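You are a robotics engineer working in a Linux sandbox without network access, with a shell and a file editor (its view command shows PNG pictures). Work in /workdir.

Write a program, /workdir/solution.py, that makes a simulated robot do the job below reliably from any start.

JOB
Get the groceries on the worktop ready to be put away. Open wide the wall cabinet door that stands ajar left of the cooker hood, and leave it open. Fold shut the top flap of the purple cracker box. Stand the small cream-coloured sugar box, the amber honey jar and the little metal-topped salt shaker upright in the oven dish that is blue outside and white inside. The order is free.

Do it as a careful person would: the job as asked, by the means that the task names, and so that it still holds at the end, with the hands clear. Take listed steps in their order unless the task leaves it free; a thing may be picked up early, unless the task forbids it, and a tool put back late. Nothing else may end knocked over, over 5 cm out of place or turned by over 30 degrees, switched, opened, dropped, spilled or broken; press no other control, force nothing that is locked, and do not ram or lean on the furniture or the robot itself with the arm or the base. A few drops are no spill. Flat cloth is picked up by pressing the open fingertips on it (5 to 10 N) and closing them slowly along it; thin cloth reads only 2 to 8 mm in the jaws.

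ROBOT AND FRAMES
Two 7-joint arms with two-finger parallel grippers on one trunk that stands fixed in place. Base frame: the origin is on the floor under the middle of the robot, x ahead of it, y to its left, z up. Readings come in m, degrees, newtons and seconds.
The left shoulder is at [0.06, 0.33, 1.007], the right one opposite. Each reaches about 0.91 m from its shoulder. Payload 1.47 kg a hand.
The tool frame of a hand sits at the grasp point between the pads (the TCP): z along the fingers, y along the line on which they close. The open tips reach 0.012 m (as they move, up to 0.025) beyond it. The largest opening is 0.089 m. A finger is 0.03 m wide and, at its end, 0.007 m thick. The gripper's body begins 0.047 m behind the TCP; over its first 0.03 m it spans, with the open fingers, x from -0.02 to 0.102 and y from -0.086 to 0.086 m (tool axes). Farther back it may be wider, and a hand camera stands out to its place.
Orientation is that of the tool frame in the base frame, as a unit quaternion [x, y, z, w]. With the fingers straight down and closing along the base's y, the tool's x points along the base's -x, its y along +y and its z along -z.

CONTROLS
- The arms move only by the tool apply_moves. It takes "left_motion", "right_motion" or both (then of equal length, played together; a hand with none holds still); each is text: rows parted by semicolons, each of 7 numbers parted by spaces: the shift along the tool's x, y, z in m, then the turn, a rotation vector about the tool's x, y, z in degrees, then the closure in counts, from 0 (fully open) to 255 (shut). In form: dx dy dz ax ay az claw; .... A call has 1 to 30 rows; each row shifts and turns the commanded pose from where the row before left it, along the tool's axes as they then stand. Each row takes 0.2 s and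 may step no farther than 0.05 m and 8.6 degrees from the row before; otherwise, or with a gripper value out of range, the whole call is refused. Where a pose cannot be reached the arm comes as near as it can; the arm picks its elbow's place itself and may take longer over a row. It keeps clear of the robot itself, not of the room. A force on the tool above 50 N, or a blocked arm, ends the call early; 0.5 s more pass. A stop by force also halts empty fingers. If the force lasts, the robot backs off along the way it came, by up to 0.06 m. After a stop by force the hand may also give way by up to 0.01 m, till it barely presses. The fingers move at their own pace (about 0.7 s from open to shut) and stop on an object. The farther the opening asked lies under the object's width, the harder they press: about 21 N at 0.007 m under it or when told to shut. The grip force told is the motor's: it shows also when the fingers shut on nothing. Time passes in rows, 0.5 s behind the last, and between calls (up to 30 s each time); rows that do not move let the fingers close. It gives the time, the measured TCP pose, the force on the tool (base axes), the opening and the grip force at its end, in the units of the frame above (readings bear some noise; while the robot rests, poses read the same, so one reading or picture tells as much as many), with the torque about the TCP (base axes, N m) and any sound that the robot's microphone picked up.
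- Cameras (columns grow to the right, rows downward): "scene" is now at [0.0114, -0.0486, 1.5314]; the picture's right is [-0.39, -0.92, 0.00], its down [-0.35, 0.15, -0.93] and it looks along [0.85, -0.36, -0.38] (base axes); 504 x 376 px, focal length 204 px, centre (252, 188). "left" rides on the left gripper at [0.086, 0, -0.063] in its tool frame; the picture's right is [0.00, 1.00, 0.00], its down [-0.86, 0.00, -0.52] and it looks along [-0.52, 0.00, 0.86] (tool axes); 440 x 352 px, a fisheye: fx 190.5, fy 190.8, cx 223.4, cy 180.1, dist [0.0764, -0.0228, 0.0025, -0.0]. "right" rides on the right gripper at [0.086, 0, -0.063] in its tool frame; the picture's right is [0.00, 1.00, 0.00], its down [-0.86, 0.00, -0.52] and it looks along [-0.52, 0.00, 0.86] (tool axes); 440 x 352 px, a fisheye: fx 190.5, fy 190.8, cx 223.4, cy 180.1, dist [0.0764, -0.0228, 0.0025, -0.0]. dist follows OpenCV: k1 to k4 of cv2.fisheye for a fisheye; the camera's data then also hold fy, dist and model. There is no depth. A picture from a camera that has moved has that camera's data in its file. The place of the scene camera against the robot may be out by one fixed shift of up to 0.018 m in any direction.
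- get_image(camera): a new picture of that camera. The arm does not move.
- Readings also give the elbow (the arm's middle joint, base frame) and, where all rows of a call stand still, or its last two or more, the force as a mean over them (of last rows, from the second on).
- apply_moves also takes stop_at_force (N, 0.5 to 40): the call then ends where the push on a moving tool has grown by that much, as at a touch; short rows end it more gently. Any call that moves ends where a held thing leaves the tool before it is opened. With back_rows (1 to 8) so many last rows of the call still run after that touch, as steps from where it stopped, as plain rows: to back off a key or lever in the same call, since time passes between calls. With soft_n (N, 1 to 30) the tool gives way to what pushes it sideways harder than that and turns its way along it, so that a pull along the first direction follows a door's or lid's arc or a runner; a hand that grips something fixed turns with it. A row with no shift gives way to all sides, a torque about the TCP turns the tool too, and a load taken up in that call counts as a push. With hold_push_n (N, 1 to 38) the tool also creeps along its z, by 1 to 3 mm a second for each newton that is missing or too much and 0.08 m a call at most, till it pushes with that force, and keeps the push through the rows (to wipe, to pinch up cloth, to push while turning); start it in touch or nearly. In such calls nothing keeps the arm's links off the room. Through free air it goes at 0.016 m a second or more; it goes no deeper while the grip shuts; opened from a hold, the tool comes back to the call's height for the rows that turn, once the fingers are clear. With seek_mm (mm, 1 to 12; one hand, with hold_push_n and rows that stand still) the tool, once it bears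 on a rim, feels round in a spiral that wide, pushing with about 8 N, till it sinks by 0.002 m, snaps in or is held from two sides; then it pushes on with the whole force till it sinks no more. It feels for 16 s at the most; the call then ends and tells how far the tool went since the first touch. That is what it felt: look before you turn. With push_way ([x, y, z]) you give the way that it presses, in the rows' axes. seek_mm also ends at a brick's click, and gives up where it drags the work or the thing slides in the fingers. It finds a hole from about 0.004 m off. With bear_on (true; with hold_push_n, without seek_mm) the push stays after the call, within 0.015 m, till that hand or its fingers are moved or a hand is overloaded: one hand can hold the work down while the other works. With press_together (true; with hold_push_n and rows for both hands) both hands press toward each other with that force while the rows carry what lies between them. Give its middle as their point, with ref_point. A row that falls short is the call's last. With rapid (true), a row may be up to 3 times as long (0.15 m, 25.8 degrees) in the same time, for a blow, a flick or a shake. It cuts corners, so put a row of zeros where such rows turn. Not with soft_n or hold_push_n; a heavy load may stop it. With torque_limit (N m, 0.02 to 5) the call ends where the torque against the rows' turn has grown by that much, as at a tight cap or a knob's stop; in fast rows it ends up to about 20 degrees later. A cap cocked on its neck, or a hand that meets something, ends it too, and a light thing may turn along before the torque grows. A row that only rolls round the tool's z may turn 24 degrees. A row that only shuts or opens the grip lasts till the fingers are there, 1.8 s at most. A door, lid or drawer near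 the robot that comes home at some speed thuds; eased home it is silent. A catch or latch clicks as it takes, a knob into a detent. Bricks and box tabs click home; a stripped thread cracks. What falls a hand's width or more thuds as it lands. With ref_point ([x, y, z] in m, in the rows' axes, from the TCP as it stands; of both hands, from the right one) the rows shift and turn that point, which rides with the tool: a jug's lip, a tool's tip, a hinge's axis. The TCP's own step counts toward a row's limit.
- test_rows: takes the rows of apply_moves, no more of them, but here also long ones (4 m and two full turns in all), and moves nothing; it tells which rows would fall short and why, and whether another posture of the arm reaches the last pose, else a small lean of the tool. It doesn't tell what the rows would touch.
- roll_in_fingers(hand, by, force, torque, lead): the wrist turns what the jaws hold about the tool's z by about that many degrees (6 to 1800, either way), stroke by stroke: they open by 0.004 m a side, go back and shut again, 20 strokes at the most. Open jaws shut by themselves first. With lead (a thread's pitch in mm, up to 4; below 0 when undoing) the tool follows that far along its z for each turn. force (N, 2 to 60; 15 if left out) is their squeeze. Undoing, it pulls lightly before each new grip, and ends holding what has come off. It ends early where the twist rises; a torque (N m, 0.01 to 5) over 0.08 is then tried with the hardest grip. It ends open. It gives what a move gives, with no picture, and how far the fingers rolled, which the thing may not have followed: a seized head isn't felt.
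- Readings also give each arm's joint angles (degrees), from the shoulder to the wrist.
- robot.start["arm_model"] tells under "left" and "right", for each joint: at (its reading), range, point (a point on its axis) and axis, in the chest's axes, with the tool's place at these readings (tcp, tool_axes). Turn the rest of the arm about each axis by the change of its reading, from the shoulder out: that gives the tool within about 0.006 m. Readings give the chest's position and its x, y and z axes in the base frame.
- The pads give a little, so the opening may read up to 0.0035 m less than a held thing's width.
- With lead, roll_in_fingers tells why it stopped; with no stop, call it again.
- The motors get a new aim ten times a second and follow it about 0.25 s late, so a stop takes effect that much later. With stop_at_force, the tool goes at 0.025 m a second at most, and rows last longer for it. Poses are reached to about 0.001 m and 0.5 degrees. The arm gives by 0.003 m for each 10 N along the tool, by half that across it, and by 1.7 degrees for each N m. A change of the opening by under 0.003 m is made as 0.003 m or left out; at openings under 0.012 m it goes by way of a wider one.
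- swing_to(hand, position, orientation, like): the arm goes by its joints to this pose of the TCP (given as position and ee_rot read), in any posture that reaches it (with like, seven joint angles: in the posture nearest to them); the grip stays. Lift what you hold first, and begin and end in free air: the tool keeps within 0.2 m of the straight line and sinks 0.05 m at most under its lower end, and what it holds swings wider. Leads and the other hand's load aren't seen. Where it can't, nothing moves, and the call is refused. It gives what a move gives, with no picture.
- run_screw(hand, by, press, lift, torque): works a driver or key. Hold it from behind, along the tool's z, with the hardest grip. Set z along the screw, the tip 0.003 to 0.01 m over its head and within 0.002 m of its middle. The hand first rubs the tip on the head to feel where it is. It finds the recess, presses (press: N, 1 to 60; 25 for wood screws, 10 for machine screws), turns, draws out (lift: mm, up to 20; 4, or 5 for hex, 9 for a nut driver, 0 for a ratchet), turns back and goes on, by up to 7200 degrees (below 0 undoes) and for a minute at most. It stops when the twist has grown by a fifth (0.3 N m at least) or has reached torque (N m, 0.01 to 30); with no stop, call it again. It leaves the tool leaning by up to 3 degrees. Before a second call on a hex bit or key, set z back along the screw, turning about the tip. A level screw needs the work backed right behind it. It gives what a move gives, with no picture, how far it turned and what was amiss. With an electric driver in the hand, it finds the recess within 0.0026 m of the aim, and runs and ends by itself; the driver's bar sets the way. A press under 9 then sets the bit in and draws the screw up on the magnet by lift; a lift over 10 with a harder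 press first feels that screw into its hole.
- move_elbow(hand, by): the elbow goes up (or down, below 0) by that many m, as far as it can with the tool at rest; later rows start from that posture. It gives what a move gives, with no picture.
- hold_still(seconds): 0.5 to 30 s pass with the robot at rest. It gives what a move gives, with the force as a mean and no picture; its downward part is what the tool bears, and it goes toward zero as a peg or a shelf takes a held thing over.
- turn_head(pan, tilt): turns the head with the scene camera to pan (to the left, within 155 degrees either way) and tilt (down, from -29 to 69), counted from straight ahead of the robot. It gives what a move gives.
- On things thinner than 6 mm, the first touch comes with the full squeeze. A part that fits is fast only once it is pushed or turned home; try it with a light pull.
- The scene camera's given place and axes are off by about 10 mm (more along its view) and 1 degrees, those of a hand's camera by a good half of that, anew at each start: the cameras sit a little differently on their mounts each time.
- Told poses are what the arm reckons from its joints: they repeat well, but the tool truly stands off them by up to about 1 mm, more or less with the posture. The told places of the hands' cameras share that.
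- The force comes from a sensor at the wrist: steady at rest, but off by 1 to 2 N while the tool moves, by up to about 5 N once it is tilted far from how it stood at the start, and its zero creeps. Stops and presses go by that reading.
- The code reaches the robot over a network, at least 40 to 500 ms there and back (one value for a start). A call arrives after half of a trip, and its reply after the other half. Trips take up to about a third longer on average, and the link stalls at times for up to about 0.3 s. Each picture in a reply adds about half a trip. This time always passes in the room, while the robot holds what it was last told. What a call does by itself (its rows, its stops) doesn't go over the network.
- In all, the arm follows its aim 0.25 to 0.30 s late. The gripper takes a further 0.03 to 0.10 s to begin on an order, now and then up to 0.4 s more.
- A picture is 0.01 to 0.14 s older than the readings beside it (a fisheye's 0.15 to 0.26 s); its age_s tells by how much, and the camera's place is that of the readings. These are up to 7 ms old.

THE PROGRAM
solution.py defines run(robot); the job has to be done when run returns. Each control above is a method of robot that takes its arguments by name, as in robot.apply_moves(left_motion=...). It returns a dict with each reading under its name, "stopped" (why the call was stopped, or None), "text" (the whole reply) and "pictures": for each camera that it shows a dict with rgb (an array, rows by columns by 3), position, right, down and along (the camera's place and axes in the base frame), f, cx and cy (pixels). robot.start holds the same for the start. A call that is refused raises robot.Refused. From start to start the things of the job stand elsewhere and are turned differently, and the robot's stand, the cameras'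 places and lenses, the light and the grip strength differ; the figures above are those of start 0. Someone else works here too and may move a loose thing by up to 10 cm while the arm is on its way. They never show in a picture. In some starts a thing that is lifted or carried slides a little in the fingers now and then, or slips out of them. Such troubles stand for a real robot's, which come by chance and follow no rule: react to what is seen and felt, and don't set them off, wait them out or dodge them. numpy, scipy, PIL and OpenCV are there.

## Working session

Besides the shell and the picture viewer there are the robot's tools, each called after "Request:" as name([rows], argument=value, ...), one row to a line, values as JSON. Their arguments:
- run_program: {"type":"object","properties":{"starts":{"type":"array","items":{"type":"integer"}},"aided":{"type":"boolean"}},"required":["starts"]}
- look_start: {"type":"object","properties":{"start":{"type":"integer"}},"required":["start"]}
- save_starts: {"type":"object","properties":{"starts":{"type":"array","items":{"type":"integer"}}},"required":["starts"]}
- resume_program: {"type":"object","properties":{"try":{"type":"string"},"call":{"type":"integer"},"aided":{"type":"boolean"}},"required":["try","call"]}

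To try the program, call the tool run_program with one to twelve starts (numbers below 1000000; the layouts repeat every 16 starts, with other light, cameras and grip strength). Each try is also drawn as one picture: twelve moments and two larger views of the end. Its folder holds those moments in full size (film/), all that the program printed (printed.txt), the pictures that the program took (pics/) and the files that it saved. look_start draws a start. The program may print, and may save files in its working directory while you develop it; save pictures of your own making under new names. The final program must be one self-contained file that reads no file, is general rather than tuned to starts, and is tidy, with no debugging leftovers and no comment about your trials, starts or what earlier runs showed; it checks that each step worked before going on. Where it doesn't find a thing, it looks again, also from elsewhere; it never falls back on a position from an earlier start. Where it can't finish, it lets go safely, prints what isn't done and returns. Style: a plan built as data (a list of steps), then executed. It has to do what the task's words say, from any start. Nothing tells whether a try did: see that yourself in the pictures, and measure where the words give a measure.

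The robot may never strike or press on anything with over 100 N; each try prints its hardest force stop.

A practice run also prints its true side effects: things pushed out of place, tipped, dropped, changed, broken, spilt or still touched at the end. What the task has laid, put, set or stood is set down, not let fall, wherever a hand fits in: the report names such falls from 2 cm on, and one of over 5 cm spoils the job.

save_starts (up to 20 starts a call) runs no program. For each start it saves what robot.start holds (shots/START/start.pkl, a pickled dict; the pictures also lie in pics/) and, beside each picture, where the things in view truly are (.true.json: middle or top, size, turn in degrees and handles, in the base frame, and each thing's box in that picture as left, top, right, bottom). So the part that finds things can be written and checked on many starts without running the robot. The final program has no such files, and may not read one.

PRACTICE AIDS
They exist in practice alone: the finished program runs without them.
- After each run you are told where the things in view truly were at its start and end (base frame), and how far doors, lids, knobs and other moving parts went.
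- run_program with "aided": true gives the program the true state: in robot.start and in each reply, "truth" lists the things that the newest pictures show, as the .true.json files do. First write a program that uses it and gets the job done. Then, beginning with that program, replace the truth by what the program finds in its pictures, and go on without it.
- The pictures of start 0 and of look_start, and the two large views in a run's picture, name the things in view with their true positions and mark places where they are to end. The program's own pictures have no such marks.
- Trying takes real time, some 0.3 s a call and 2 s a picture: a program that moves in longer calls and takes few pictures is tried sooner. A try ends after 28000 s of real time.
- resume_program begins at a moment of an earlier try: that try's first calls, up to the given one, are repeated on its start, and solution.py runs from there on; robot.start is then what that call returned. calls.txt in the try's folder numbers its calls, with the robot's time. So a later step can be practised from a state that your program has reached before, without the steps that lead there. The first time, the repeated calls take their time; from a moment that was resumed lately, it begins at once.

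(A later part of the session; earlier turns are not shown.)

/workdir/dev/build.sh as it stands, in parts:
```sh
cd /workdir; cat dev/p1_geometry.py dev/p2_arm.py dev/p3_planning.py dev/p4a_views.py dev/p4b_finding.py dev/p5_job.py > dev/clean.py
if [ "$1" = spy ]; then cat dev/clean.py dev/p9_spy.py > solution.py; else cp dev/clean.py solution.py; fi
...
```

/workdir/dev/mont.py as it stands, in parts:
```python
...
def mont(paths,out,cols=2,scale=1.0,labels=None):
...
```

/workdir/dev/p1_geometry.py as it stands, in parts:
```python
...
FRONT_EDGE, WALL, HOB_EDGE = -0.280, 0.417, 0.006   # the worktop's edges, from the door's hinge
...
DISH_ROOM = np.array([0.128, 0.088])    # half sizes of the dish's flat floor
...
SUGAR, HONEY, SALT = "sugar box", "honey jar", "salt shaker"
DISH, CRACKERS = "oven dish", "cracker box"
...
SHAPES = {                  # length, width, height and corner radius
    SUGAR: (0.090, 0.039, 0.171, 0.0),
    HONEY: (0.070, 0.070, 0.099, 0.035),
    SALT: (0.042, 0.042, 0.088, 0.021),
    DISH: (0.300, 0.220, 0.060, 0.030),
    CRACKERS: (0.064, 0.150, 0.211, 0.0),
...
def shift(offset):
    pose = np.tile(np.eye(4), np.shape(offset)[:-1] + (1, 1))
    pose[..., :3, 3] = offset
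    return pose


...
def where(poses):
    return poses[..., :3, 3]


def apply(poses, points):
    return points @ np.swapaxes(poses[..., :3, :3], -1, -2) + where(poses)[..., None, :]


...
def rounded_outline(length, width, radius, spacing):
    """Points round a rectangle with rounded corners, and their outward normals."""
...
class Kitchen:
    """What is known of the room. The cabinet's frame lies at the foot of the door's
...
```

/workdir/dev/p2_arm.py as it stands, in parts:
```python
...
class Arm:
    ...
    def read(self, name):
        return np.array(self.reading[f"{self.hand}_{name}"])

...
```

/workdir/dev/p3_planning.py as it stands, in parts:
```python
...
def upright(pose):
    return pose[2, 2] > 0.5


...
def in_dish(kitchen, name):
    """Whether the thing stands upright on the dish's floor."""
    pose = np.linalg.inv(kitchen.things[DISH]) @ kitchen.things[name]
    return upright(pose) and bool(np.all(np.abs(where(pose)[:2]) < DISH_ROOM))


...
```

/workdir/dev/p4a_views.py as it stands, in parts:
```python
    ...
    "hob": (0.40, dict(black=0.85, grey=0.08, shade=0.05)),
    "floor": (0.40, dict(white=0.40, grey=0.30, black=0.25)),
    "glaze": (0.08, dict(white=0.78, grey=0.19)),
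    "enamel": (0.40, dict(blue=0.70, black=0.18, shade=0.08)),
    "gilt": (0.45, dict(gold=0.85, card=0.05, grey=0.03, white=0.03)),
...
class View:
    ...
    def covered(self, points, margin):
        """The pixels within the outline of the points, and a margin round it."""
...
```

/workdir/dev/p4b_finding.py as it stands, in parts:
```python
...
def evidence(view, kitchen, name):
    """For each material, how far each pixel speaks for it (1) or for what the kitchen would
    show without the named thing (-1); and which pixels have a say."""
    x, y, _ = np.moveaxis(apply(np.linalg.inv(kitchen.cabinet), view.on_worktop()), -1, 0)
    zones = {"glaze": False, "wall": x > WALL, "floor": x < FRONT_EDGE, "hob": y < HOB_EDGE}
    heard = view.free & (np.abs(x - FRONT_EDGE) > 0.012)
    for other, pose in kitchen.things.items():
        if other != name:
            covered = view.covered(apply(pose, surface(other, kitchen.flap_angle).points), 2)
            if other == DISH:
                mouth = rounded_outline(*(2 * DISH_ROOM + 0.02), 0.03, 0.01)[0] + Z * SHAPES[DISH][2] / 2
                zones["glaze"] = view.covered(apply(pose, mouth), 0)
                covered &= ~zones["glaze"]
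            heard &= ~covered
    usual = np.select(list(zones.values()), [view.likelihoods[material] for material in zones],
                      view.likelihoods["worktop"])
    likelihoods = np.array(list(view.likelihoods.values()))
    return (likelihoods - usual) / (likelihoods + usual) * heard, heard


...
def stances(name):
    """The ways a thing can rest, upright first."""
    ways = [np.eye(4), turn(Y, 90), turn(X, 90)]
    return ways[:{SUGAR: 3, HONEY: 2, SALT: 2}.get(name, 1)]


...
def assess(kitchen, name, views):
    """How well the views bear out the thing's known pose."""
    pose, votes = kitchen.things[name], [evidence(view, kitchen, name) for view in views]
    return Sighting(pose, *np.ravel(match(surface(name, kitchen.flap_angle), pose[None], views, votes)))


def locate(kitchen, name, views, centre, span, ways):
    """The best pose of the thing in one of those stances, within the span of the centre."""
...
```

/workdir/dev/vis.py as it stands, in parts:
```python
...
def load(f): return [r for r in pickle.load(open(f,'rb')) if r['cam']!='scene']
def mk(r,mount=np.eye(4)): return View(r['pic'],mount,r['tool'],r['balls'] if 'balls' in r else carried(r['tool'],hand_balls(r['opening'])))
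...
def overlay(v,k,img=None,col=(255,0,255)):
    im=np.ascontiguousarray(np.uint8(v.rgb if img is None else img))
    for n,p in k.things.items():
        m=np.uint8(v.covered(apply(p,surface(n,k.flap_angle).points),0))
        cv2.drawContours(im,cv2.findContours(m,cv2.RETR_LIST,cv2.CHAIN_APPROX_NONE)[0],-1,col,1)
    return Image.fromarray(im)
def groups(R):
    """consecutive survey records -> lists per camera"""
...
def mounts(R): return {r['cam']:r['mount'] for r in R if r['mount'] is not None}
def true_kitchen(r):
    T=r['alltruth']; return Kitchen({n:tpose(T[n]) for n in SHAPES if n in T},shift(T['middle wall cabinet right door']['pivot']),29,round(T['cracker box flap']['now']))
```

```bash
cd /workdir/dev; cat vis.py; echo ----; cat /tmp/t7.py; echo ----; cat /tmp/show.py; ls ../runs; ls ../runs/010* | head -30; cat fakeall.sh; wc -l fake.py
```

```text
import pickle, glob, sys, time, numpy as np
from PIL import Image
sys.path.insert(0,'/workdir/dev'); from mont import mont
DEBUG=[]
for part in ('p1_geometry','p2_arm','p3_planning','p4a_views','p4b_finding'):
    try: src=open(f'/workdir/dev/{part}.py').read()
    except FileNotFoundError: continue
    exec(compile(src,part,'exec'))
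np.set_printoptions(precision=2,suppress=True,linewidth=200)
def load(f): return [r for r in pickle.load(open(f,'rb')) if r['cam']!='scene']
def mk(r,mount=np.eye(4)): return View(r['pic'],mount,r['tool'],r['balls'] if 'balls' in r else carried(r['tool'],hand_balls(r['opening'])))
M=pickle.load(open('/workdir/dev/mounts.pkl','rb'))
def truths(R):
    T={}
    for r in R:
        for t in r['truth']: T.setdefault(t['name'],t)
    return T
def tpose(t): return standing(t['name'],*t['centre'][:2],t['yaw']+(90 if t['name']==CRACKERS else 0),t['foot_top_z'][0])
def overlay(v,k,img=None,col=(255,0,255)):
    im=np.ascontiguousarray(np.uint8(v.rgb if img is None else img))
    for n,p in k.things.items():
        m=np.uint8(v.covered(apply(p,surface(n,k.flap_angle).points),0))
        cv2.drawContours(im,cv2.findContours(m,cv2.RETR_LIST,cv2.CHAIN_APPROX_NONE)[0],-1,col,1)
    return Image.fromarray(im)
def groups(R):
    """consecutive survey records -> lists per camera"""
    out=[];cur=[]
    for r in R:
        if r['tag'].endswith('survey') and (not cur or cur[-1]['cam']==r['cam'] and r['t']-cur[-1]['t']<14): cur.append(r)
        else:
            if cur: out.append(cur)
            cur=[r] if r['tag'].endswith('survey') else []
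    return out+[cur]*bool(cur)
def mounts(R): return {r['cam']:r['mount'] for r in R if r['mount'] is not None}
def true_kitchen(r):
    T=r['alltruth']; return Kitchen({n:tpose(T[n]) for n in SHAPES if n in T},shift(T['middle wall cabinet right door']['pivot']),29,round(T['cracker box flap']['now']))
----
exec(open('/workdir/dev/vis.py').read())
for f in sorted(glob.glob('/workdir/runs/010*/record.pkl')):
    R=load(f); m=mounts(R); G=groups(R)
    for g in [g for g in G if g[0]['cam']=='left'][:2]:
        V=[mk(r,m['left']) for r in g]; k=true_kitchen(g[-1]); tr=k.things[CRACKERS]; true=k.flap_angle
        for assume in (0,60):
            k.flap_angle=assume; s=locate(k,CRACKERS,V,where(tr)[:2],.12,stances(CRACKERS)); k.things[CRACKERS]=s.pose
            a=measure_flap(k,V); print('flap true',true,'assume',assume,'->',a,(np.array(DEBUG[-1])/max(DEBUG[-1])).round(2),((where(s.pose)-where(tr))*1e3).round(),'q%.2f'%s.quality)
    for g in [g for g in G if g[0]['cam']=='right'][:5]:
        V=[mk(r,m['right']) for r in g]; k=true_kitchen(g[-1]); c=apply(k.cabinet,np.array([[.07,.5,0]]))[0]; out=''
        for n in GROCERIES:
            tr=k.things[n]; s=locate(k,n,V,c[:2],(.35,.7),stances(n)); a=assess(k,n,V)
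            k2=Kitchen(dict(k.things),k.cabinet,29,k.flap_angle); SHAPES['x']=SHAPES[n]; k2.things['x']=tr; s0=surface; surface=lambda nm,fa:s0(n if nm=='x' else nm,fa)
            fp=locate(k2,n,V,c[:2],(.35,.7),stances(n)); surface=s0; del SHAPES['x']
            out+=' | %s%s e%.0f%s q%.2f s%.1f true q%.2f s%.1f false q%.2f s%.1f'%(n[:3],'*'*in_dish(k,n),1e3*np.linalg.norm((where(s.pose)-where(tr))[:2]),'' if upright(s.pose) else 'L',s.quality,s.shown,a.quality,a.shown,fp.quality,fp.shown)
        print(out)
----
exec(open('/workdir/dev/vis.py').read())
f=glob.glob(f'/workdir/runs/{sys.argv[1]}/record.pkl')[0]
R=pickle.load(open(f,'rb')); idx=[int(a) for a in sys.argv[4:]]
mont([Image.fromarray(np.uint8(R[i]['pic']['rgb'])) for i in idx],'/workdir/dev/m1.png',int(sys.argv[2]),float(sys.argv[3]),[f"{i} {R[i]['tag']}" for i in idx])
002_start1
003_start7
004_start7
005_start9
006_start4
006_start5
007_start7
008_start0
008_start1
008_start2
008_start3
009_start11
009_start14
009_start4
009_start5
009_start7
009_start9
010_start10
010_start14
010_start6
../runs/010_start10:
calls.txt
film
film.png
log.txt
pics
printed.txt
record.pkl
solution.py

../runs/010_start14:
calls.txt
film
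film.png
log.txt
pics
printed.txt
record.pkl
solution.py

../runs/010_start6:
calls.txt
film
film.png
log.txt
pics
printed.txt
record.pkl
solution.py
cd /workdir/dev; export OMP_NUM_THREADS=1 OPENBLAS_NUM_THREADS=1
python3 fake.py $1 $(seq $2 2 $3) > /tmp/f1.txt 2>&1 & python3 fake.py $1 $(seq $(($2+1)) 2 $3) > /tmp/f2.txt 2>&1; wait; sort -n /tmp/f1.txt /tmp/f2.txt | cut -c1-330
85 fake.py
```

```bash
cd /workdir/dev; export OMP_NUM_THREADS=1 OPENBLAS_NUM_THREADS=1; cat > /tmp/t8.py <<'E'
exec(open('/workdir/dev/vis.py').read())
ims=[];labs=[]
for f in sorted(glob.glob('/workdir/runs/010*/record.pkl')):
    R=load(f); m=mounts(R); G=groups(R)
    for g in [g for g in G if g[0]['cam']=='right'][:3:2]:
        V=[mk(r,m['right']) for r in g]; k=true_kitchen(g[-1]); c=apply(k.cabinet,np.array([[.07,.5,0]]))[0]; out=''
        for n in (SALT,SUGAR):
            tr=k.things[n]
            k2=Kitchen(dict(k.things),k.cabinet,29,k.flap_angle); SHAPES['x']=SHAPES[n]; k2.things['x']=tr; s0=surface; surface=lambda nm,fa:s0(n if nm=='x' else nm,fa)
            fp=locate(k2,n,V,c[:2],(.35,.7),stances(n)); surface=s0; del SHAPES['x']
            k3=Kitchen({n:fp.pose},k.cabinet,29,k.flap_angle)
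            per=[assess(Kitchen({**k.things,n:fp.pose},k.cabinet,29,k.flap_angle),n,[v]) for v in V]
            print(f[-22:-11],n,'q%.2f s%.1f'%(fp.quality,fp.shown),(np.linalg.inv(k.cabinet)@fp.pose)[:2,3],upright(fp.pose),[(round(p.quality,1),round(p.shown,1)) for p in per])
            b=np.argmax([p.score for p in per]); ims.append(overlay(V[b],k3)); labs.append('%s q%.2f'%(n,fp.quality))
mont(ims,'/workdir/dev/m1.png',4,0.9,labs)
E
python3 /tmp/t8.py
```

```text
010_start10 salt shaker q0.49 s2.8 [-0.18  0.71] True [(np.float64(0.5), np.float64(0.7)), (np.float64(0.5), np.float64(0.6)), (np.float64(0.6), np.float64(0.8)), (np.float64(0.4), np.float64(0.7))]
010_start10 sugar box q0.37 s1.8 [-0.19  0.71] False [(np.float64(0.3), np.float64(0.5)), (np.float64(0.4), np.float64(0.3)), (np.float64(0.4), np.float64(0.5)), (np.float64(0.4), np.float64(0.5))]
010_start10 salt shaker q0.36 s3.2 [-0.18  0.77] True [(np.float64(0.2), np.float64(0.8)), (np.float64(0.4), np.float64(0.4)), (np.float64(0.5), np.float64(0.9)), (np.float64(0.6), np.float64(0.3)), (np.float64(0.2), np.float64(0.9))]
010_start10 sugar box q0.31 s1.8 [-0.19  0.71] False [(np.float64(0.2), np.float64(0.5)), (np.float64(0.3), np.float64(0.3)), (np.float64(0.4), np.float64(0.4)), (np.float64(0.5), np.float64(0.0)), (np.float64(0.3), np.float64(0.5))]
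010_start14 salt shaker q0.34 s1.9 [-0.04  0.68] True [(np.float64(0.4), np.float64(0.5)), (np.float64(0.5), np.float64(0.4)), (np.float64(0.4), np.float64(0.5)), (np.float64(0.0), np.float64(0.5))]
010_start14 sugar box q0.37 s1.2 [-0.27  0.42] True [(np.float64(0.4), np.float64(0.6)), (np.float64(0.2), np.float64(0.4)), (np.float64(0.0), np.float64(0.0)), (np.float64(0.5), np.float64(0.3))]
010_start14 salt shaker q0.25 s3.7 [-0.01  0.79] True [(np.float64(0.1), np.float64(0.7)), (np.float64(0.5), np.float64(0.7)), (np.float64(0.4), np.float64(0.8)), (np.float64(0.5), np.float64(0.9)), (np.float64(-0.3), np.float64(0.6))]
010_start14 sugar box q0.39 s1.2 [-0.27  0.42] True [(np.float64(0.4), np.float64(0.6)), (np.float64(0.4), np.float64(0.3)), (np.float64(0.0), np.float64(0.0)), (np.float64(0.1), np.float64(0.0)), (np.float64(0.5), np.float64(0.3))]
/010_start6 salt shaker q0.51 s3.1 [-0.23  0.68] True [(np.float64(0.5), np.float64(0.9)), (np.float64(0.6), np.float64(0.6)), (np.float64(0.6), np.float64(0.9)), (np.float64(0.4), np.float64(0.7))]
/010_start6 sugar box q0.50 s1.8 [-0.23  0.68] False [(np.float64(0.5), np.float64(0.6)), (np.float64(0.6), np.float64(0.2)), (np.float64(0.5), np.float64(0.5)), (np.float64(0.4), np.float64(0.5))]
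/010_start6 salt shaker q0.52 s2.9 [-0.23  0.68] True [(np.float64(0.5), np.float64(0.9)), (np.float64(0.5), np.float64(0.5)), (np.float64(0.6), np.float64(0.9)), (np.float64(0.0), np.float64(0.0)), (np.float64(0.5), np.float64(0.7))]
/010_start6 sugar box q0.49 s1.8 [-0.23  0.69] False [(np.float64(0.5), np.float64(0.6)), (np.float64(0.6), np.float64(0.2)), (np.float64(0.6), np.float64(0.5)), (np.float64(0.0), np.float64(0.0)), (np.float64(0.4), np.float64(0.5))]
```

View /workdir/dev/m1.png

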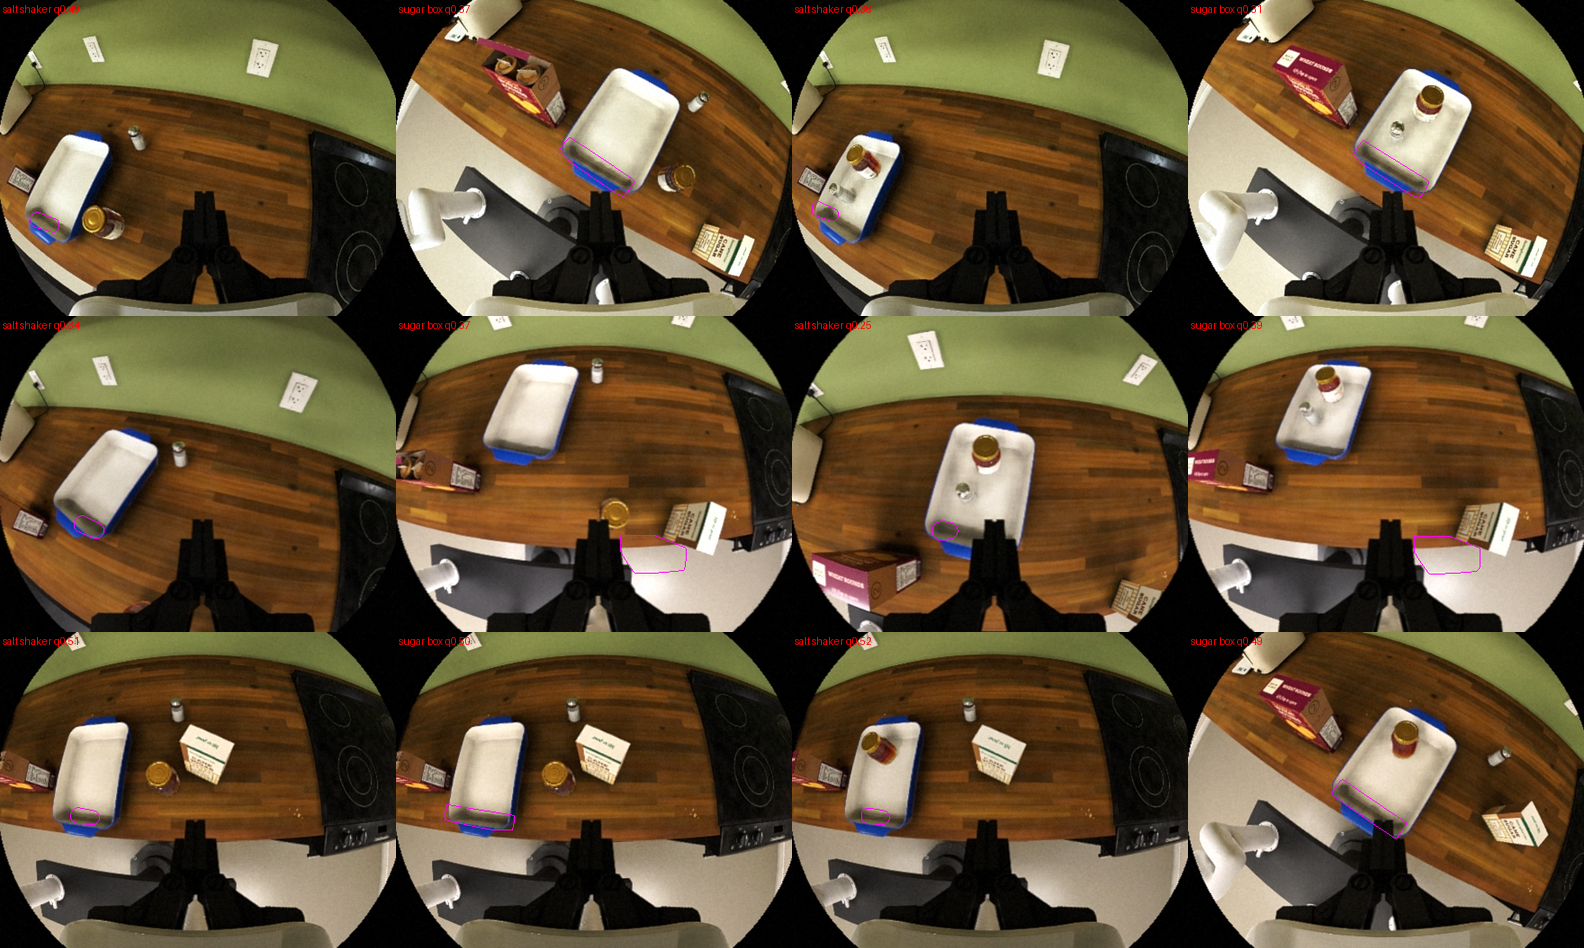

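```bash
cd /workdir/dev; export OMP_NUM_THREADS=1 OPENBLAS_NUM_THREADS=1; python3 - <<'E'
import re
p='p4a_views.py'; s=open(p).read()
s=s.replace('''    "floor": (0.40, dict(white=0.40, grey=0.30, black=0.25)),
    "glaze": (0.08, dict(white=0.78, grey=0.19)),
''','''    "floor": (0.40, dict(white=0.35, grey=0.30, black=0.17, card=0.15)),
    "glaze": (0.08, dict(white=0.78, grey=0.19)),
    "shaded glaze": (0.20, dict(white=0.45, grey=0.28, card=0.14, shade=0.10)),
''')
open(p,'w').write(s)
p='p4b_finding.py'; s=open(p).read()
s=s.replace('''    zones = {"glaze": False, "wall": x > WALL, "floor": x < FRONT_EDGE, "hob": y < HOB_EDGE}
''','''    zones = {"glaze": False, "shaded glaze": False,
             "wall": x > WALL, "floor": x < FRONT_EDGE, "hob": y < HOB_EDGE}
''')
s=s.replace('''                mouth = rounded_outline(*(2 * DISH_ROOM + 0.02), 0.03, 0.01)[0] + Z * SHAPES[DISH][2] / 2
                zones["glaze"] = view.covered(apply(pose, mouth), 0)
                covered &= ~zones["glaze"]
''','''                mouth, bottom = (
                    view.covered(apply(pose, rounded_outline(*(2 * DISH_ROOM + more), 0.03, 0.01)[0] + Z * z), 0)
                    for more, z in ((0.02, 0.03), (-0.02, -0.024)))
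                zones.update({"glaze": mouth & bottom, "shaded glaze": mouth})
                covered &= ~mouth
''')
open(p,'w').write(s)
E
sed -i 's/^    for g in \[g for g in G if g\[0\]\[.cam.\]==.left.\]\[:2\]:/    for g in []:/' /tmp/t7.py; python3 /tmp/t7.py
```

```text
 | sal e4 q0.84 s4.0 true q0.73 s4.0 false q0.32 s2.8 | hon e3 q0.72 s3.4 true q0.68 s3.4 false q0.00 s0.0 | sug e2 q0.92 s3.0 true q0.90 s3.0 false q0.27 s0.7
 | sal e4 q0.84 s5.0 true q0.74 s5.0 false q0.23 s3.9 | hon* e5 q0.59 s5.0 true q0.58 s5.0 false q0.00 s0.0 | sug e3 q0.83 s3.5 true q0.80 s3.6 false q0.25 s1.3
 | sal* e2 q0.40 s4.8 true q0.39 s4.8 false q0.20 s3.7 | hon* e5 q0.59 s5.0 true q0.58 s5.0 false q0.00 s0.0 | sug e3 q0.84 s3.5 true q0.81 s3.5 false q0.28 s1.1
 | sal* e5 q0.50 s1.6 true q0.52 s1.5 false q0.23 s2.8 | hon* e5 q0.67 s4.3 true q0.63 s4.4 false q0.00 s0.0 | sug* e8 q0.45 s2.9 true q0.44 s2.9 false q0.13 s1.7
 | sal* e5 q0.47 s1.6 true q0.49 s1.5 false q0.24 s2.9 | hon* e5 q0.65 s4.3 true q0.62 s4.4 false q0.00 s0.0 | sug* e8 q0.46 s2.9 true q0.45 s3.0 false q0.14 s1.7
 | sal e4 q0.92 s4.0 true q0.82 s4.0 false q0.60 s0.9 | hon e4 q0.73 s2.7 true q0.69 s2.7 false q0.25 s0.1 | sug e4 q0.90 s1.9 true q0.94 s1.7 false q0.40 s1.2
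 | sal e5 q0.92 s5.0 true q0.83 s5.0 false q0.26 s2.2 | hon* e4 q0.42 s5.0 true q0.41 s5.0 false q0.28 s0.0 | sug e4 q0.91 s2.3 true q0.94 s2.0 false q0.37 s1.2
 | sal* e7 q0.26 s4.9 true q0.23 s4.9 false q0.45 s1.1 | hon* e5 q0.42 s4.9 true q0.40 s4.9 false q0.28 s0.0 | sug e4 q0.90 s2.3 true q0.93 s2.1 false q0.42 s1.2
 | sal* e676L q0.55 s1.1 true q0.31 s1.9 false q0.55 s1.1 | hon* e6 q0.53 s4.0 true q0.48 s4.1 false q0.12 s0.0 | sug* e10 q0.47 s3.4 true q0.47 s3.4 false q0.39 s1.4
 | sal* e103 q0.24 s3.1 true q0.27 s1.9 false q0.24 s3.1 | hon* e5 q0.53 s4.0 true q0.49 s4.1 false q0.00 s0.0 | sug* e8 q0.46 s3.4 true q0.46 s3.4 false q0.38 s1.3
 | sal e4 q0.77 s4.0 true q0.71 s4.0 false q0.32 s3.1 | hon e2 q0.73 s3.4 true q0.72 s3.4 false q0.00 s0.0 | sug e3 q0.84 s3.4 true q0.82 s3.5 false q0.33 s1.7
 | sal e3 q0.80 s5.0 true q0.74 s5.0 false q0.32 s3.0 | hon e2 q0.75 s3.6 true q0.73 s3.6 false q0.00 s0.0 | sug e3 q0.77 s4.4 true q0.75 s4.4 false q0.24 s1.5
 | sal e4 q0.79 s5.0 true q0.73 s5.0 false q0.31 s3.0 | hon* e6 q0.77 s4.8 true q0.76 s4.8 false q0.00 s0.0 | sug e3 q0.78 s4.7 true q0.75 s4.7 false q0.24 s1.5
 | sal* e3 q0.40 s4.1 true q0.38 s4.0 false q0.30 s2.5 | hon* e6 q0.77 s4.8 true q0.76 s4.8 false q0.00 s0.0 | sug e3 q0.78 s4.6 true q0.75 s4.7 false q0.28 s1.7
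 | sal* e87 q0.31 s2.8 true q0.40 s1.1 false q0.31 s2.8 | hon* e4 q0.78 s4.2 true q0.76 s4.3 false q0.00 s0.0 | sug* e14 q0.47 s2.4 true q0.44 s2.4 false q0.25 s1.5
```

```bash
cd /workdir/dev; export OMP_NUM_THREADS=1 OPENBLAS_NUM_THREADS=1; cat > /tmp/t9.py <<'E'
exec(open('/workdir/dev/vis.py').read())
rng=np.random.default_rng(0)
from collections import defaultdict
res=defaultdict(list)
for f in sorted(glob.glob('/workdir/runs/010*/record.pkl')):
    R=load(f); m=mounts(R); last=None
    for i,r in enumerate(R):
        tag=r['tag'].split()[-1]
        first=(tag!=last); last=tag
        if tag not in('pick_up','stand_in_dish') or not first: continue
        V=[mk(r,m['right'])]; k=Kitchen(**r['kitchen'])
        for n in ([DISH] if tag=='stand_in_dish' else [DISH,SUGAR,HONEY,SALT]):
            if n not in k.things or (n!=DISH and in_dish(k,n)): continue
            base=k.things[n]; row=''
            for d in (0,.03,.08):
                a=rng.uniform(0,6.28); k.things[n]=shift([d*np.cos(a),d*np.sin(a),0])@base
                o=assess(k,n,V); s=locate(k,n,V,where(k.things[n])[:2],.12,[shift(-where(base))@base])
                row+=' | q%.2f s%.1f>q%.2f s%.1f x%.2f e%3.0f'%(o.quality,o.shown,s.quality,s.shown,o.score/s.score if s.score else 0,1e3*np.linalg.norm(where(s.pose)-where(base)))
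            k.things[n]=base; res[tag[:4],n[:3]].append(row)
for key,rows in res.items():
    print(key); print('\n'.join(rows[:9]))
E
python3 /tmp/t9.py
```

```text
('pick', 'ove')
 | q0.95 s0.7>q0.95 s0.7 x0.98 e  3 | q0.71 s0.5>q0.95 s0.7 x0.51 e  3 | q0.60 s0.5>q0.95 s0.7 x0.32 e  3
 | q0.87 s0.3>q0.92 s0.3 x0.97 e  2 | q0.15 s0.4>q0.80 s0.3 x0.27 e 56 | q0.21 s0.3>q0.79 s0.3 x0.18 e 57
 | q0.92 s0.7>q0.92 s0.7 x1.00 e  1 | q0.30 s0.7>q0.91 s0.7 x0.42 e  2 | q-0.29 s0.8>q0.91 s0.7 x-0.58 e  2
 | q0.91 s0.6>q0.93 s0.6 x0.94 e 57 | q0.37 s0.6>q0.93 s0.6 x0.36 e 57 | q0.07 s0.4>q0.93 s0.6 x0.04 e 57
 | q0.96 s0.3>q0.92 s0.3 x0.98 e  8 | q0.37 s0.4>q0.86 s0.3 x0.62 e 21 | q-0.47 s0.2>q0.92 s0.3 x-0.43 e  4
 | q0.87 s0.4>q0.90 s0.4 x0.91 e 52 | q0.56 s0.3>q0.90 s0.4 x0.47 e 54 | q-0.50 s0.6>q0.92 s0.4 x-1.26 e 53
 | q0.94 s0.7>q0.95 s0.7 x0.99 e  1 | q0.73 s0.8>q0.94 s0.8 x0.88 e 50 | q0.78 s0.5>q0.95 s0.7 x0.65 e  2
 | q0.95 s0.7>q0.95 s0.7 x0.99 e  3 | q0.52 s0.7>q0.95 s0.7 x0.67 e  2 | q-0.06 s0.7>q0.95 s0.7 x-0.10 e  2
 | q0.81 s0.2>q0.84 s0.3 x0.94 e  6 | q0.02 s0.2>q0.85 s0.2 x0.01 e  2 | q0.50 s0.2>q0.86 s0.2 x0.36 e  5
('pick', 'sug')
 | q0.75 s0.3>q0.77 s0.3 x0.96 e  3 | q0.45 s0.3>q0.80 s0.3 x0.46 e  3 | q-0.64 s0.3>q0.81 s0.3 x-0.70 e  5
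 | q0.05 s0.2>q0.32 s0.3 x0.07 e100 | q0.48 s0.2>q0.32 s0.3 x0.50 e100 | q-0.04 s0.4>q0.32 s0.3 x-0.16 e 99
 | q0.91 s1.0>q0.96 s1.0 x0.95 e  3 | q-0.16 s0.9>q0.96 s1.0 x-0.15 e  3 | q-0.95 s1.0>q0.96 s1.0 x-1.06 e  3
 | q0.68 s0.6>q0.70 s0.6 x0.99 e  6 | q0.53 s0.5>q0.71 s0.6 x0.55 e  2 | q0.12 s0.6>q0.69 s0.6 x0.28 e  3
 | q0.00 s0.0>q0.43 s0.1 x0.00 e156 | q0.00 s0.0>q0.34 s0.2 x0.00 e182 | q0.00 s0.0>q0.00 s0.0 x0.00 e129
 | q0.90 s0.9>q0.93 s0.9 x0.95 e  1 | q0.28 s1.0>q0.93 s0.9 x0.31 e  1 | q-0.28 s0.6>q0.93 s0.9 x-0.21 e  1
 | q0.82 s1.0>q0.88 s1.0 x0.97 e  5 | q0.41 s1.0>q0.88 s1.0 x0.44 e  5 | q0.03 s0.8>q0.88 s1.0 x0.02 e  5
 | q0.83 s1.0>q0.87 s1.0 x0.97 e  5 | q0.33 s1.0>q0.86 s1.0 x0.38 e  3 | q0.33 s0.8>q0.85 s1.0 x0.21 e  5
 | q-0.65 s0.0>q0.12 s0.5 x-0.10 e115 | q-0.25 s0.1>q0.08 s0.5 x-0.56 e105 | q-0.01 s0.3>q0.21 s0.4 x-0.08 e134
('pick', 'hon')
 | q0.61 s1.0>q0.73 s1.0 x0.84 e  4 | q-0.15 s1.0>q0.72 s1.0 x-0.19 e  4 | q-0.72 s0.7>q0.73 s1.0 x-0.64 e  4
 | q0.61 s1.0>q0.61 s1.0 x1.00 e  1 | q-0.20 s1.0>q0.62 s1.0 x-0.32 e  1 | q-0.67 s0.7>q0.61 s1.0 x-0.70 e  1
 | q0.71 s1.0>q0.73 s1.0 x0.97 e  1 | q-0.10 s1.0>q0.72 s1.0 x-0.15 e  1 | q-0.87 s0.3>q0.70 s1.0 x-0.35 e  2
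 | q0.71 s1.0>q0.73 s1.0 x0.98 e  1 | q-0.12 s1.0>q0.73 s1.0 x-0.16 e  2 | q-0.77 s0.9>q0.73 s1.0 x-0.84 e  1
('pick', 'sal')
 | q0.61 s0.9>q0.73 s0.9 x0.87 e  5 | q-0.38 s0.9>q0.73 s0.9 x-0.50 e  4 | q0.42 s0.4>q0.73 s0.9 x0.17 e  5
 | q0.74 s1.0>q0.83 s1.0 x0.91 e  3 | q-0.66 s1.0>q0.83 s1.0 x-0.92 e  3 | q-0.86 s1.0>q0.83 s1.0 x-1.40 e  3
 | q0.00 s0.0>q0.19 s0.2 x0.00 e122 | q0.00 s0.0>q0.19 s0.2 x0.00 e134 | q0.00 s0.0>q0.00 s0.0 x0.00 e209
 | q0.72 s1.0>q0.81 s1.0 x0.89 e  3 | q-0.74 s1.0>q0.80 s1.0 x-0.92 e  3 | q-0.86 s1.0>q0.80 s1.0 x-1.47 e  2
 | q0.68 s1.0>q0.69 s1.0 x0.99 e  1 | q0.02 s1.0>q0.69 s1.0 x0.04 e  1 | q-0.90 s1.0>q0.69 s1.0 x-1.11 e  0
 | q0.69 s1.0>q0.70 s1.0 x1.00 e  1 | q0.51 s1.0>q0.69 s1.0 x0.65 e  1 | q-0.26 s0.9>q0.70 s1.0 x-0.24 e  1
 | q0.68 s1.0>q0.73 s1.0 x0.94 e  3 | q-0.33 s1.0>q0.74 s1.0 x-0.56 e  3 | q-0.81 s1.0>q0.74 s1.0 x-1.42 e  3
('stan', 'ove')
 | q0.95 s0.5>q0.97 s0.5 x0.99 e  2 | q0.44 s0.6>q0.95 s0.5 x0.62 e  1 | q0.24 s0.3>q0.95 s0.5 x0.12 e  1
 | q0.95 s0.6>q0.96 s0.6 x1.00 e  2 | q0.58 s0.6>q0.96 s0.6 x0.65 e  2 | q0.75 s0.6>q0.96 s0.6 x0.77 e  2
 | q0.94 s0.3>q0.96 s0.3 x1.00 e  1 | q0.74 s0.2>q0.95 s0.3 x0.58 e  1 | q0.06 s0.4>q0.95 s0.3 x0.08 e  1
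 | q0.92 s0.4>q0.93 s0.4 x1.00 e  2 | q0.48 s0.4>q0.93 s0.4 x0.52 e  1 | q0.03 s0.4>q0.93 s0.4 x0.02 e  1
 | q0.93 s0.5>q0.96 s0.5 x0.99 e  3 | q0.47 s0.6>q0.95 s0.5 x0.59 e  2 | q0.09 s0.7>q0.95 s0.5 x0.12 e  2
 | q0.95 s0.4>q0.95 s0.4 x0.99 e  1 | q0.64 s0.3>q0.96 s0.4 x0.56 e  1 | q0.22 s0.5>q0.96 s0.4 x0.28 e  1
 | q0.89 s0.2>q0.93 s0.2 x0.99 e  3 | q0.18 s0.3>q0.93 s0.2 x0.31 e  3 | q-0.29 s0.3>q0.90 s0.2 x-0.55 e  1
 | q0.94 s0.6>q0.94 s0.6 x1.00 e  0 | q0.80 s0.5>q0.94 s0.6 x0.67 e  0 | q0.55 s0.4>q0.95 s0.6 x0.29 e  1
 | q0.92 s0.2>q0.95 s0.2 x0.99 e  2 | q0.20 s0.3>q0.95 s0.2 x0.23 e  2 | q-0.07 s0.5>q0.95 s0.2 x-0.13 e  2
```

```bash
cd /workdir/dev; export OMP_NUM_THREADS=1 OPENBLAS_NUM_THREADS=1; cat fake.py; grep -n "grip\|truth" ../runs/010_start6/log.txt | head -30; awk '{print $1,$2,$3,$4}' ../runs/010_start10/calls.txt | sed -n 1,12p
```

```text
"""Kinematic stand-in for the robot, with true places, for trying the planner."""
import pickle, json, sys, numpy as np, os, time
sys.path.insert(0,'/workdir/dev')
import clean as S
DOOR='middle wall cabinet right door'
def layout(s):
    d={}
    for c in('scene','left','right'):
        for t in json.load(open(f'/workdir/shots/{s}/pics/000_{c}.true.json'))['things']: d[t['name']]=t
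    k=S.Kitchen({n:S.standing(n,*d[n]['centre'][:2],(d[n]['yaw']+(90 if n==S.CRACKERS else 0)+90)%180-90) for n in S.SHAPES},S.shift(d[DOOR]['pivot']),29.,60.)
    return k
class Fake:
    class Refused(Exception): pass
    def __init__(s,k):
        s.start=pickle.load(open('/workdir/shots/0/start.pkl','rb')); s.k=k
        s.arm={h:S.Arm(s,h) for h in('left','right')}; s.q={h:a.rest[None].copy() for h,a in s.arm.items()}
        s.cmd={h:a.tool.copy() for h,a in s.arm.items()}; s.open={'left':0.089,'right':0.089}; s.held=None; s.t=0; s.log=[]
        S.Job.look=lambda job,arm:None
        S.calibrate=lambda v:np.eye(4); S.find_cabinet=lambda v:k.cabinet
        S.locate=lambda kk,n,*a:S.Sighting(k.things[n],1,2,2)
        S.assess=lambda kk,n,v:S.Sighting(kk.things[n],1,2*(np.abs(kk.things[n]-k.things[n]).max()<.01),2)
        S.measure_flap=lambda *a:k.flap_angle; S.find_door=lambda *a:(k.door_angle,1)
    def reply(s,stopped=None):
        r={'stopped':stopped,'text':'','pictures':{},'t':s.t}
        for h,a in s.arm.items():
            p=(a.links(s.q[h])[:,6]@a.tool)[0]
            r.update({h+'_position':p[:3,3],h+'_ee_rot':S.Rotation.from_matrix(p[:3,:3]).as_quat(),h+'_joint angles':np.degrees(s.q[h][0]),h+'_opening':s.open[h],h+'_grasp_force':0,h+'_ft_force':[0,0,0],h+'_moment':[0,0,0]})
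        return r
    def move_elbow(s,hand,by):
        a=s.arm[hand]; q=s.q[hand]
        ez=lambda q:S.apply(a.links(q)[:,2],a.points[3:4])[:,0,2]
        for _ in range(60):
            links=a.links(q)[0]; tool=links[6]@a.tool
            ax=np.einsum('jab,jb->ja',links[:,:3,:3],a.axes); pt=np.einsum('jab,jb->ja',links[:,:3,:3],a.points)+links[:,:3,3]
            n=np.linalg.svd(np.concatenate([np.cross(ax,tool[:3,3]-pt),ax],1).T)[2][-1]*0.04
            c,ok=a._follow(np.vstack([q+n,q-n]),np.stack([s.cmd[hand]]*2)); z=np.where(ok,ez(c),-1)
            if z.max()<ez(q)[0]+2e-4: break
            q=c[z.argmax()][None]
        s.q[hand]=q; s.t+=1.5; return s.reply()
    def hold_still(s,seconds): s.t+=seconds; return s.reply()
    def apply_moves(s,stop_at_force=None,**kw):
        (key,txt),=kw.items(); h=key.split('_')[0]; a=s.arm[h]; k=s.k; s.t+=.7
        rows=[list(map(float,r.split())) for r in txt.split(';')]; assert len(rows)<=30
        for r in rows:
            assert np.linalg.norm(r[:3])<=0.05 and np.linalg.norm(r[3:6])<=8.6
            s.t+=0.2; new=s.cmd[h]@S.shift(r[:3])@S.turn(np.array(r[3:6]))
            q,ok=a._follow(s.q[h],new[None])
            if not ok[0]:
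                S.REACH+=0.008; q,ok=a._follow(q,new[None]); q,ok=a._follow(q,new[None]); S.REACH-=0.008
            if not ok[0]: print('   FAKE: falls short',np.degrees(s.q[h][0]).round(),new[:3,3].round(2),new[:3,2].round(2)); return s.reply()
            s.q[h]=q; s.cmd[h]=new; w=0.089*(1-r[6]/255); down=(new[:3,:3]@r[:3])[2]<0
            if h=='left' and stop_at_force and new[2,3]<1.152: k.flap_angle=0; return s.reply('force')
            if h=='right' and new[2,3]>1.47 and new[0,3]<k.cabinet[0,3]-0.2 and new[1,3]<k.cabinet[1,3]+0.05: k.door_angle=100
            if h=='right':
                if s.held is None and w<0.01:
                    for n in S.GROCERIES:
                        if k.solid(n).distance(new[:3,3])<0: s.held=(n,np.linalg.inv(new)@k.things[n]); s.log.append('%s t%.0f h%.0f'%(n[:3],np.degrees(np.arccos(-new[2,2])),S.hand_heading(new)))
                if s.held:
                    n,g=s.held; k.things[n]=p=new@g
                    if w>S.SHAPES[n][1]: s.held=None
                    else:
                        w=S.SHAPES[n][1]-.002; s.open[h]=w
                        if stop_at_force and 2*p[2,3]-k.solid(n).top<k.floor(p[:3,3]) and down: return s.reply('force')
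            s.open[h]=w
        return s.reply()
def scatter(k,name,rng,lying,span):
    for _ in range(200):
        st=S.stances(name)[1] if lying else np.eye(4); xy=k.things[name][:2,3]+span*np.sqrt(rng.uniform())*S.unit(rng.normal(size=2))
        p=S.shift([*xy,k.floor(np.array([*xy,0])) *(name in S.GROCERIES)+S.WORKTOP*(name not in S.GROCERIES)+S.Solid(st,*S.SHAPES[name]).top])@S.turn(S.Z,rng.uniform(-180,180) if name in S.GROCERIES else S.heading_of(k.things[name][:3,0]))@st
        others=[o for o in k.solids([name])[1:] if o.top>S.DISH_FLOOR+.01]
        loc=S.apply(np.linalg.inv(k.cabinet),S.carried(p,S.skin(name))[:,:3])
        if S.clearance(S.carried(p,S.skin(name)),others)>.01 and loc[:,0].min()>S.FRONT_EDGE and loc[:,1].min()>0: k.things[name]=p; return
if __name__=='__main__':
    import io,contextlib
    mode=sys.argv[1]
    for st in map(int,sys.argv[2:]):
        k=layout(st%16); rng=np.random.default_rng(st); info=''
        if mode=='lying':
            n=[S.SALT,S.HONEY][st//16%2]; scatter(k,n,rng,True,.12); info='%s top->%.0f at %s'%(n,S.heading_of(k.things[n][:3,2]),k.things[n][:2,3].round(2))
        if mode=='moved':
            n=list(S.SHAPES)[st//16%5]; scatter(k,n,rng,False,.1); info='%s at %s'%(n,k.things[n][:2,3].round(2))
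        f=Fake(k); out=io.StringIO(); t0=time.time()
        with contextlib.redirect_stdout(out): S.run(f)
        lines=[l for l in out.getvalue().split('\n') if l and not l.startswith('Done')]
        print(st,info,'%.0fs/%.0fs'%(f.t,time.time()-t0),', '.join(f.log),'|',' '.join(dict.fromkeys(l.split(': ',1)[-1] if l[0]=='S' else l for l in lines)),flush=True)
26:    grip 0.0000 -> 0.0685 28 N
27:    grip 0.0605 -> 0.0685 28 N
39:    grip 0.0000 -> 0.0675 28 N
40:    grip 0.0595 -> 0.0675 28 N
41:      truth honey jar [0.485, -0.246, 0.963] -> [0.484, -0.247, 0.98] tilt 1
42:      truth honey jar [0.484, -0.247, 0.98] -> [0.579, -0.007, 1.04] tilt 2
44:      truth honey jar [0.579, -0.007, 1.04] -> [0.578, -0.006, 0.995] tilt 2
45:      truth honey jar [0.578, -0.006, 0.995] -> [0.58, -0.005, 0.97] tilt 2
54:    grip 0.0000 -> 0.0387 28 N
55:    grip 0.0307 -> 0.0387 28 N
56:      truth salt shaker [0.699, -0.267, 0.959] -> [0.701, -0.268, 0.979] tilt 0
57:      truth salt shaker [0.701, -0.268, 0.979] -> [0.465, 0.013, 1.036] tilt 0
59:      truth salt shaker [0.465, 0.013, 1.036] -> [0.465, 0.012, 0.991] tilt 0
60:      truth salt shaker [0.465, 0.012, 0.991] -> [0.465, 0.012, 0.965] tilt 0
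69:    grip 0.0000 -> 0.0380 28 N
70:    grip 0.0300 -> 0.0380 28 N
71:      truth sugar box [0.521, -0.345, 1.001] -> [0.521, -0.345, 1.021] tilt 0
72:      truth sugar box [0.521, -0.345, 1.021] -> [0.478, -0.065, 1.073] tilt 4
74:      truth sugar box [0.478, -0.065, 1.073] -> [0.475, -0.066, 1.03] tilt 4
75:      truth sugar box [0.475, -0.066, 1.03] -> [0.476, -0.065, 1.009] tilt 4
77:      truth sugar box [0.476, -0.065, 1.009] -> [0.469, -0.065, 1.006] tilt 0
1 4.2 s apply_moves
2 8.4 s apply_moves
3 9.8 s apply_moves
4 11.8 s apply_moves
5 12.9 s hold_still
6 12.9 s get_image
7 15.1 s apply_moves
8 16.1 s hold_still
9 16.2 s get_image
10 18.2 s apply_moves
11 19.2 s hold_still
12 19.3 s get_image
```

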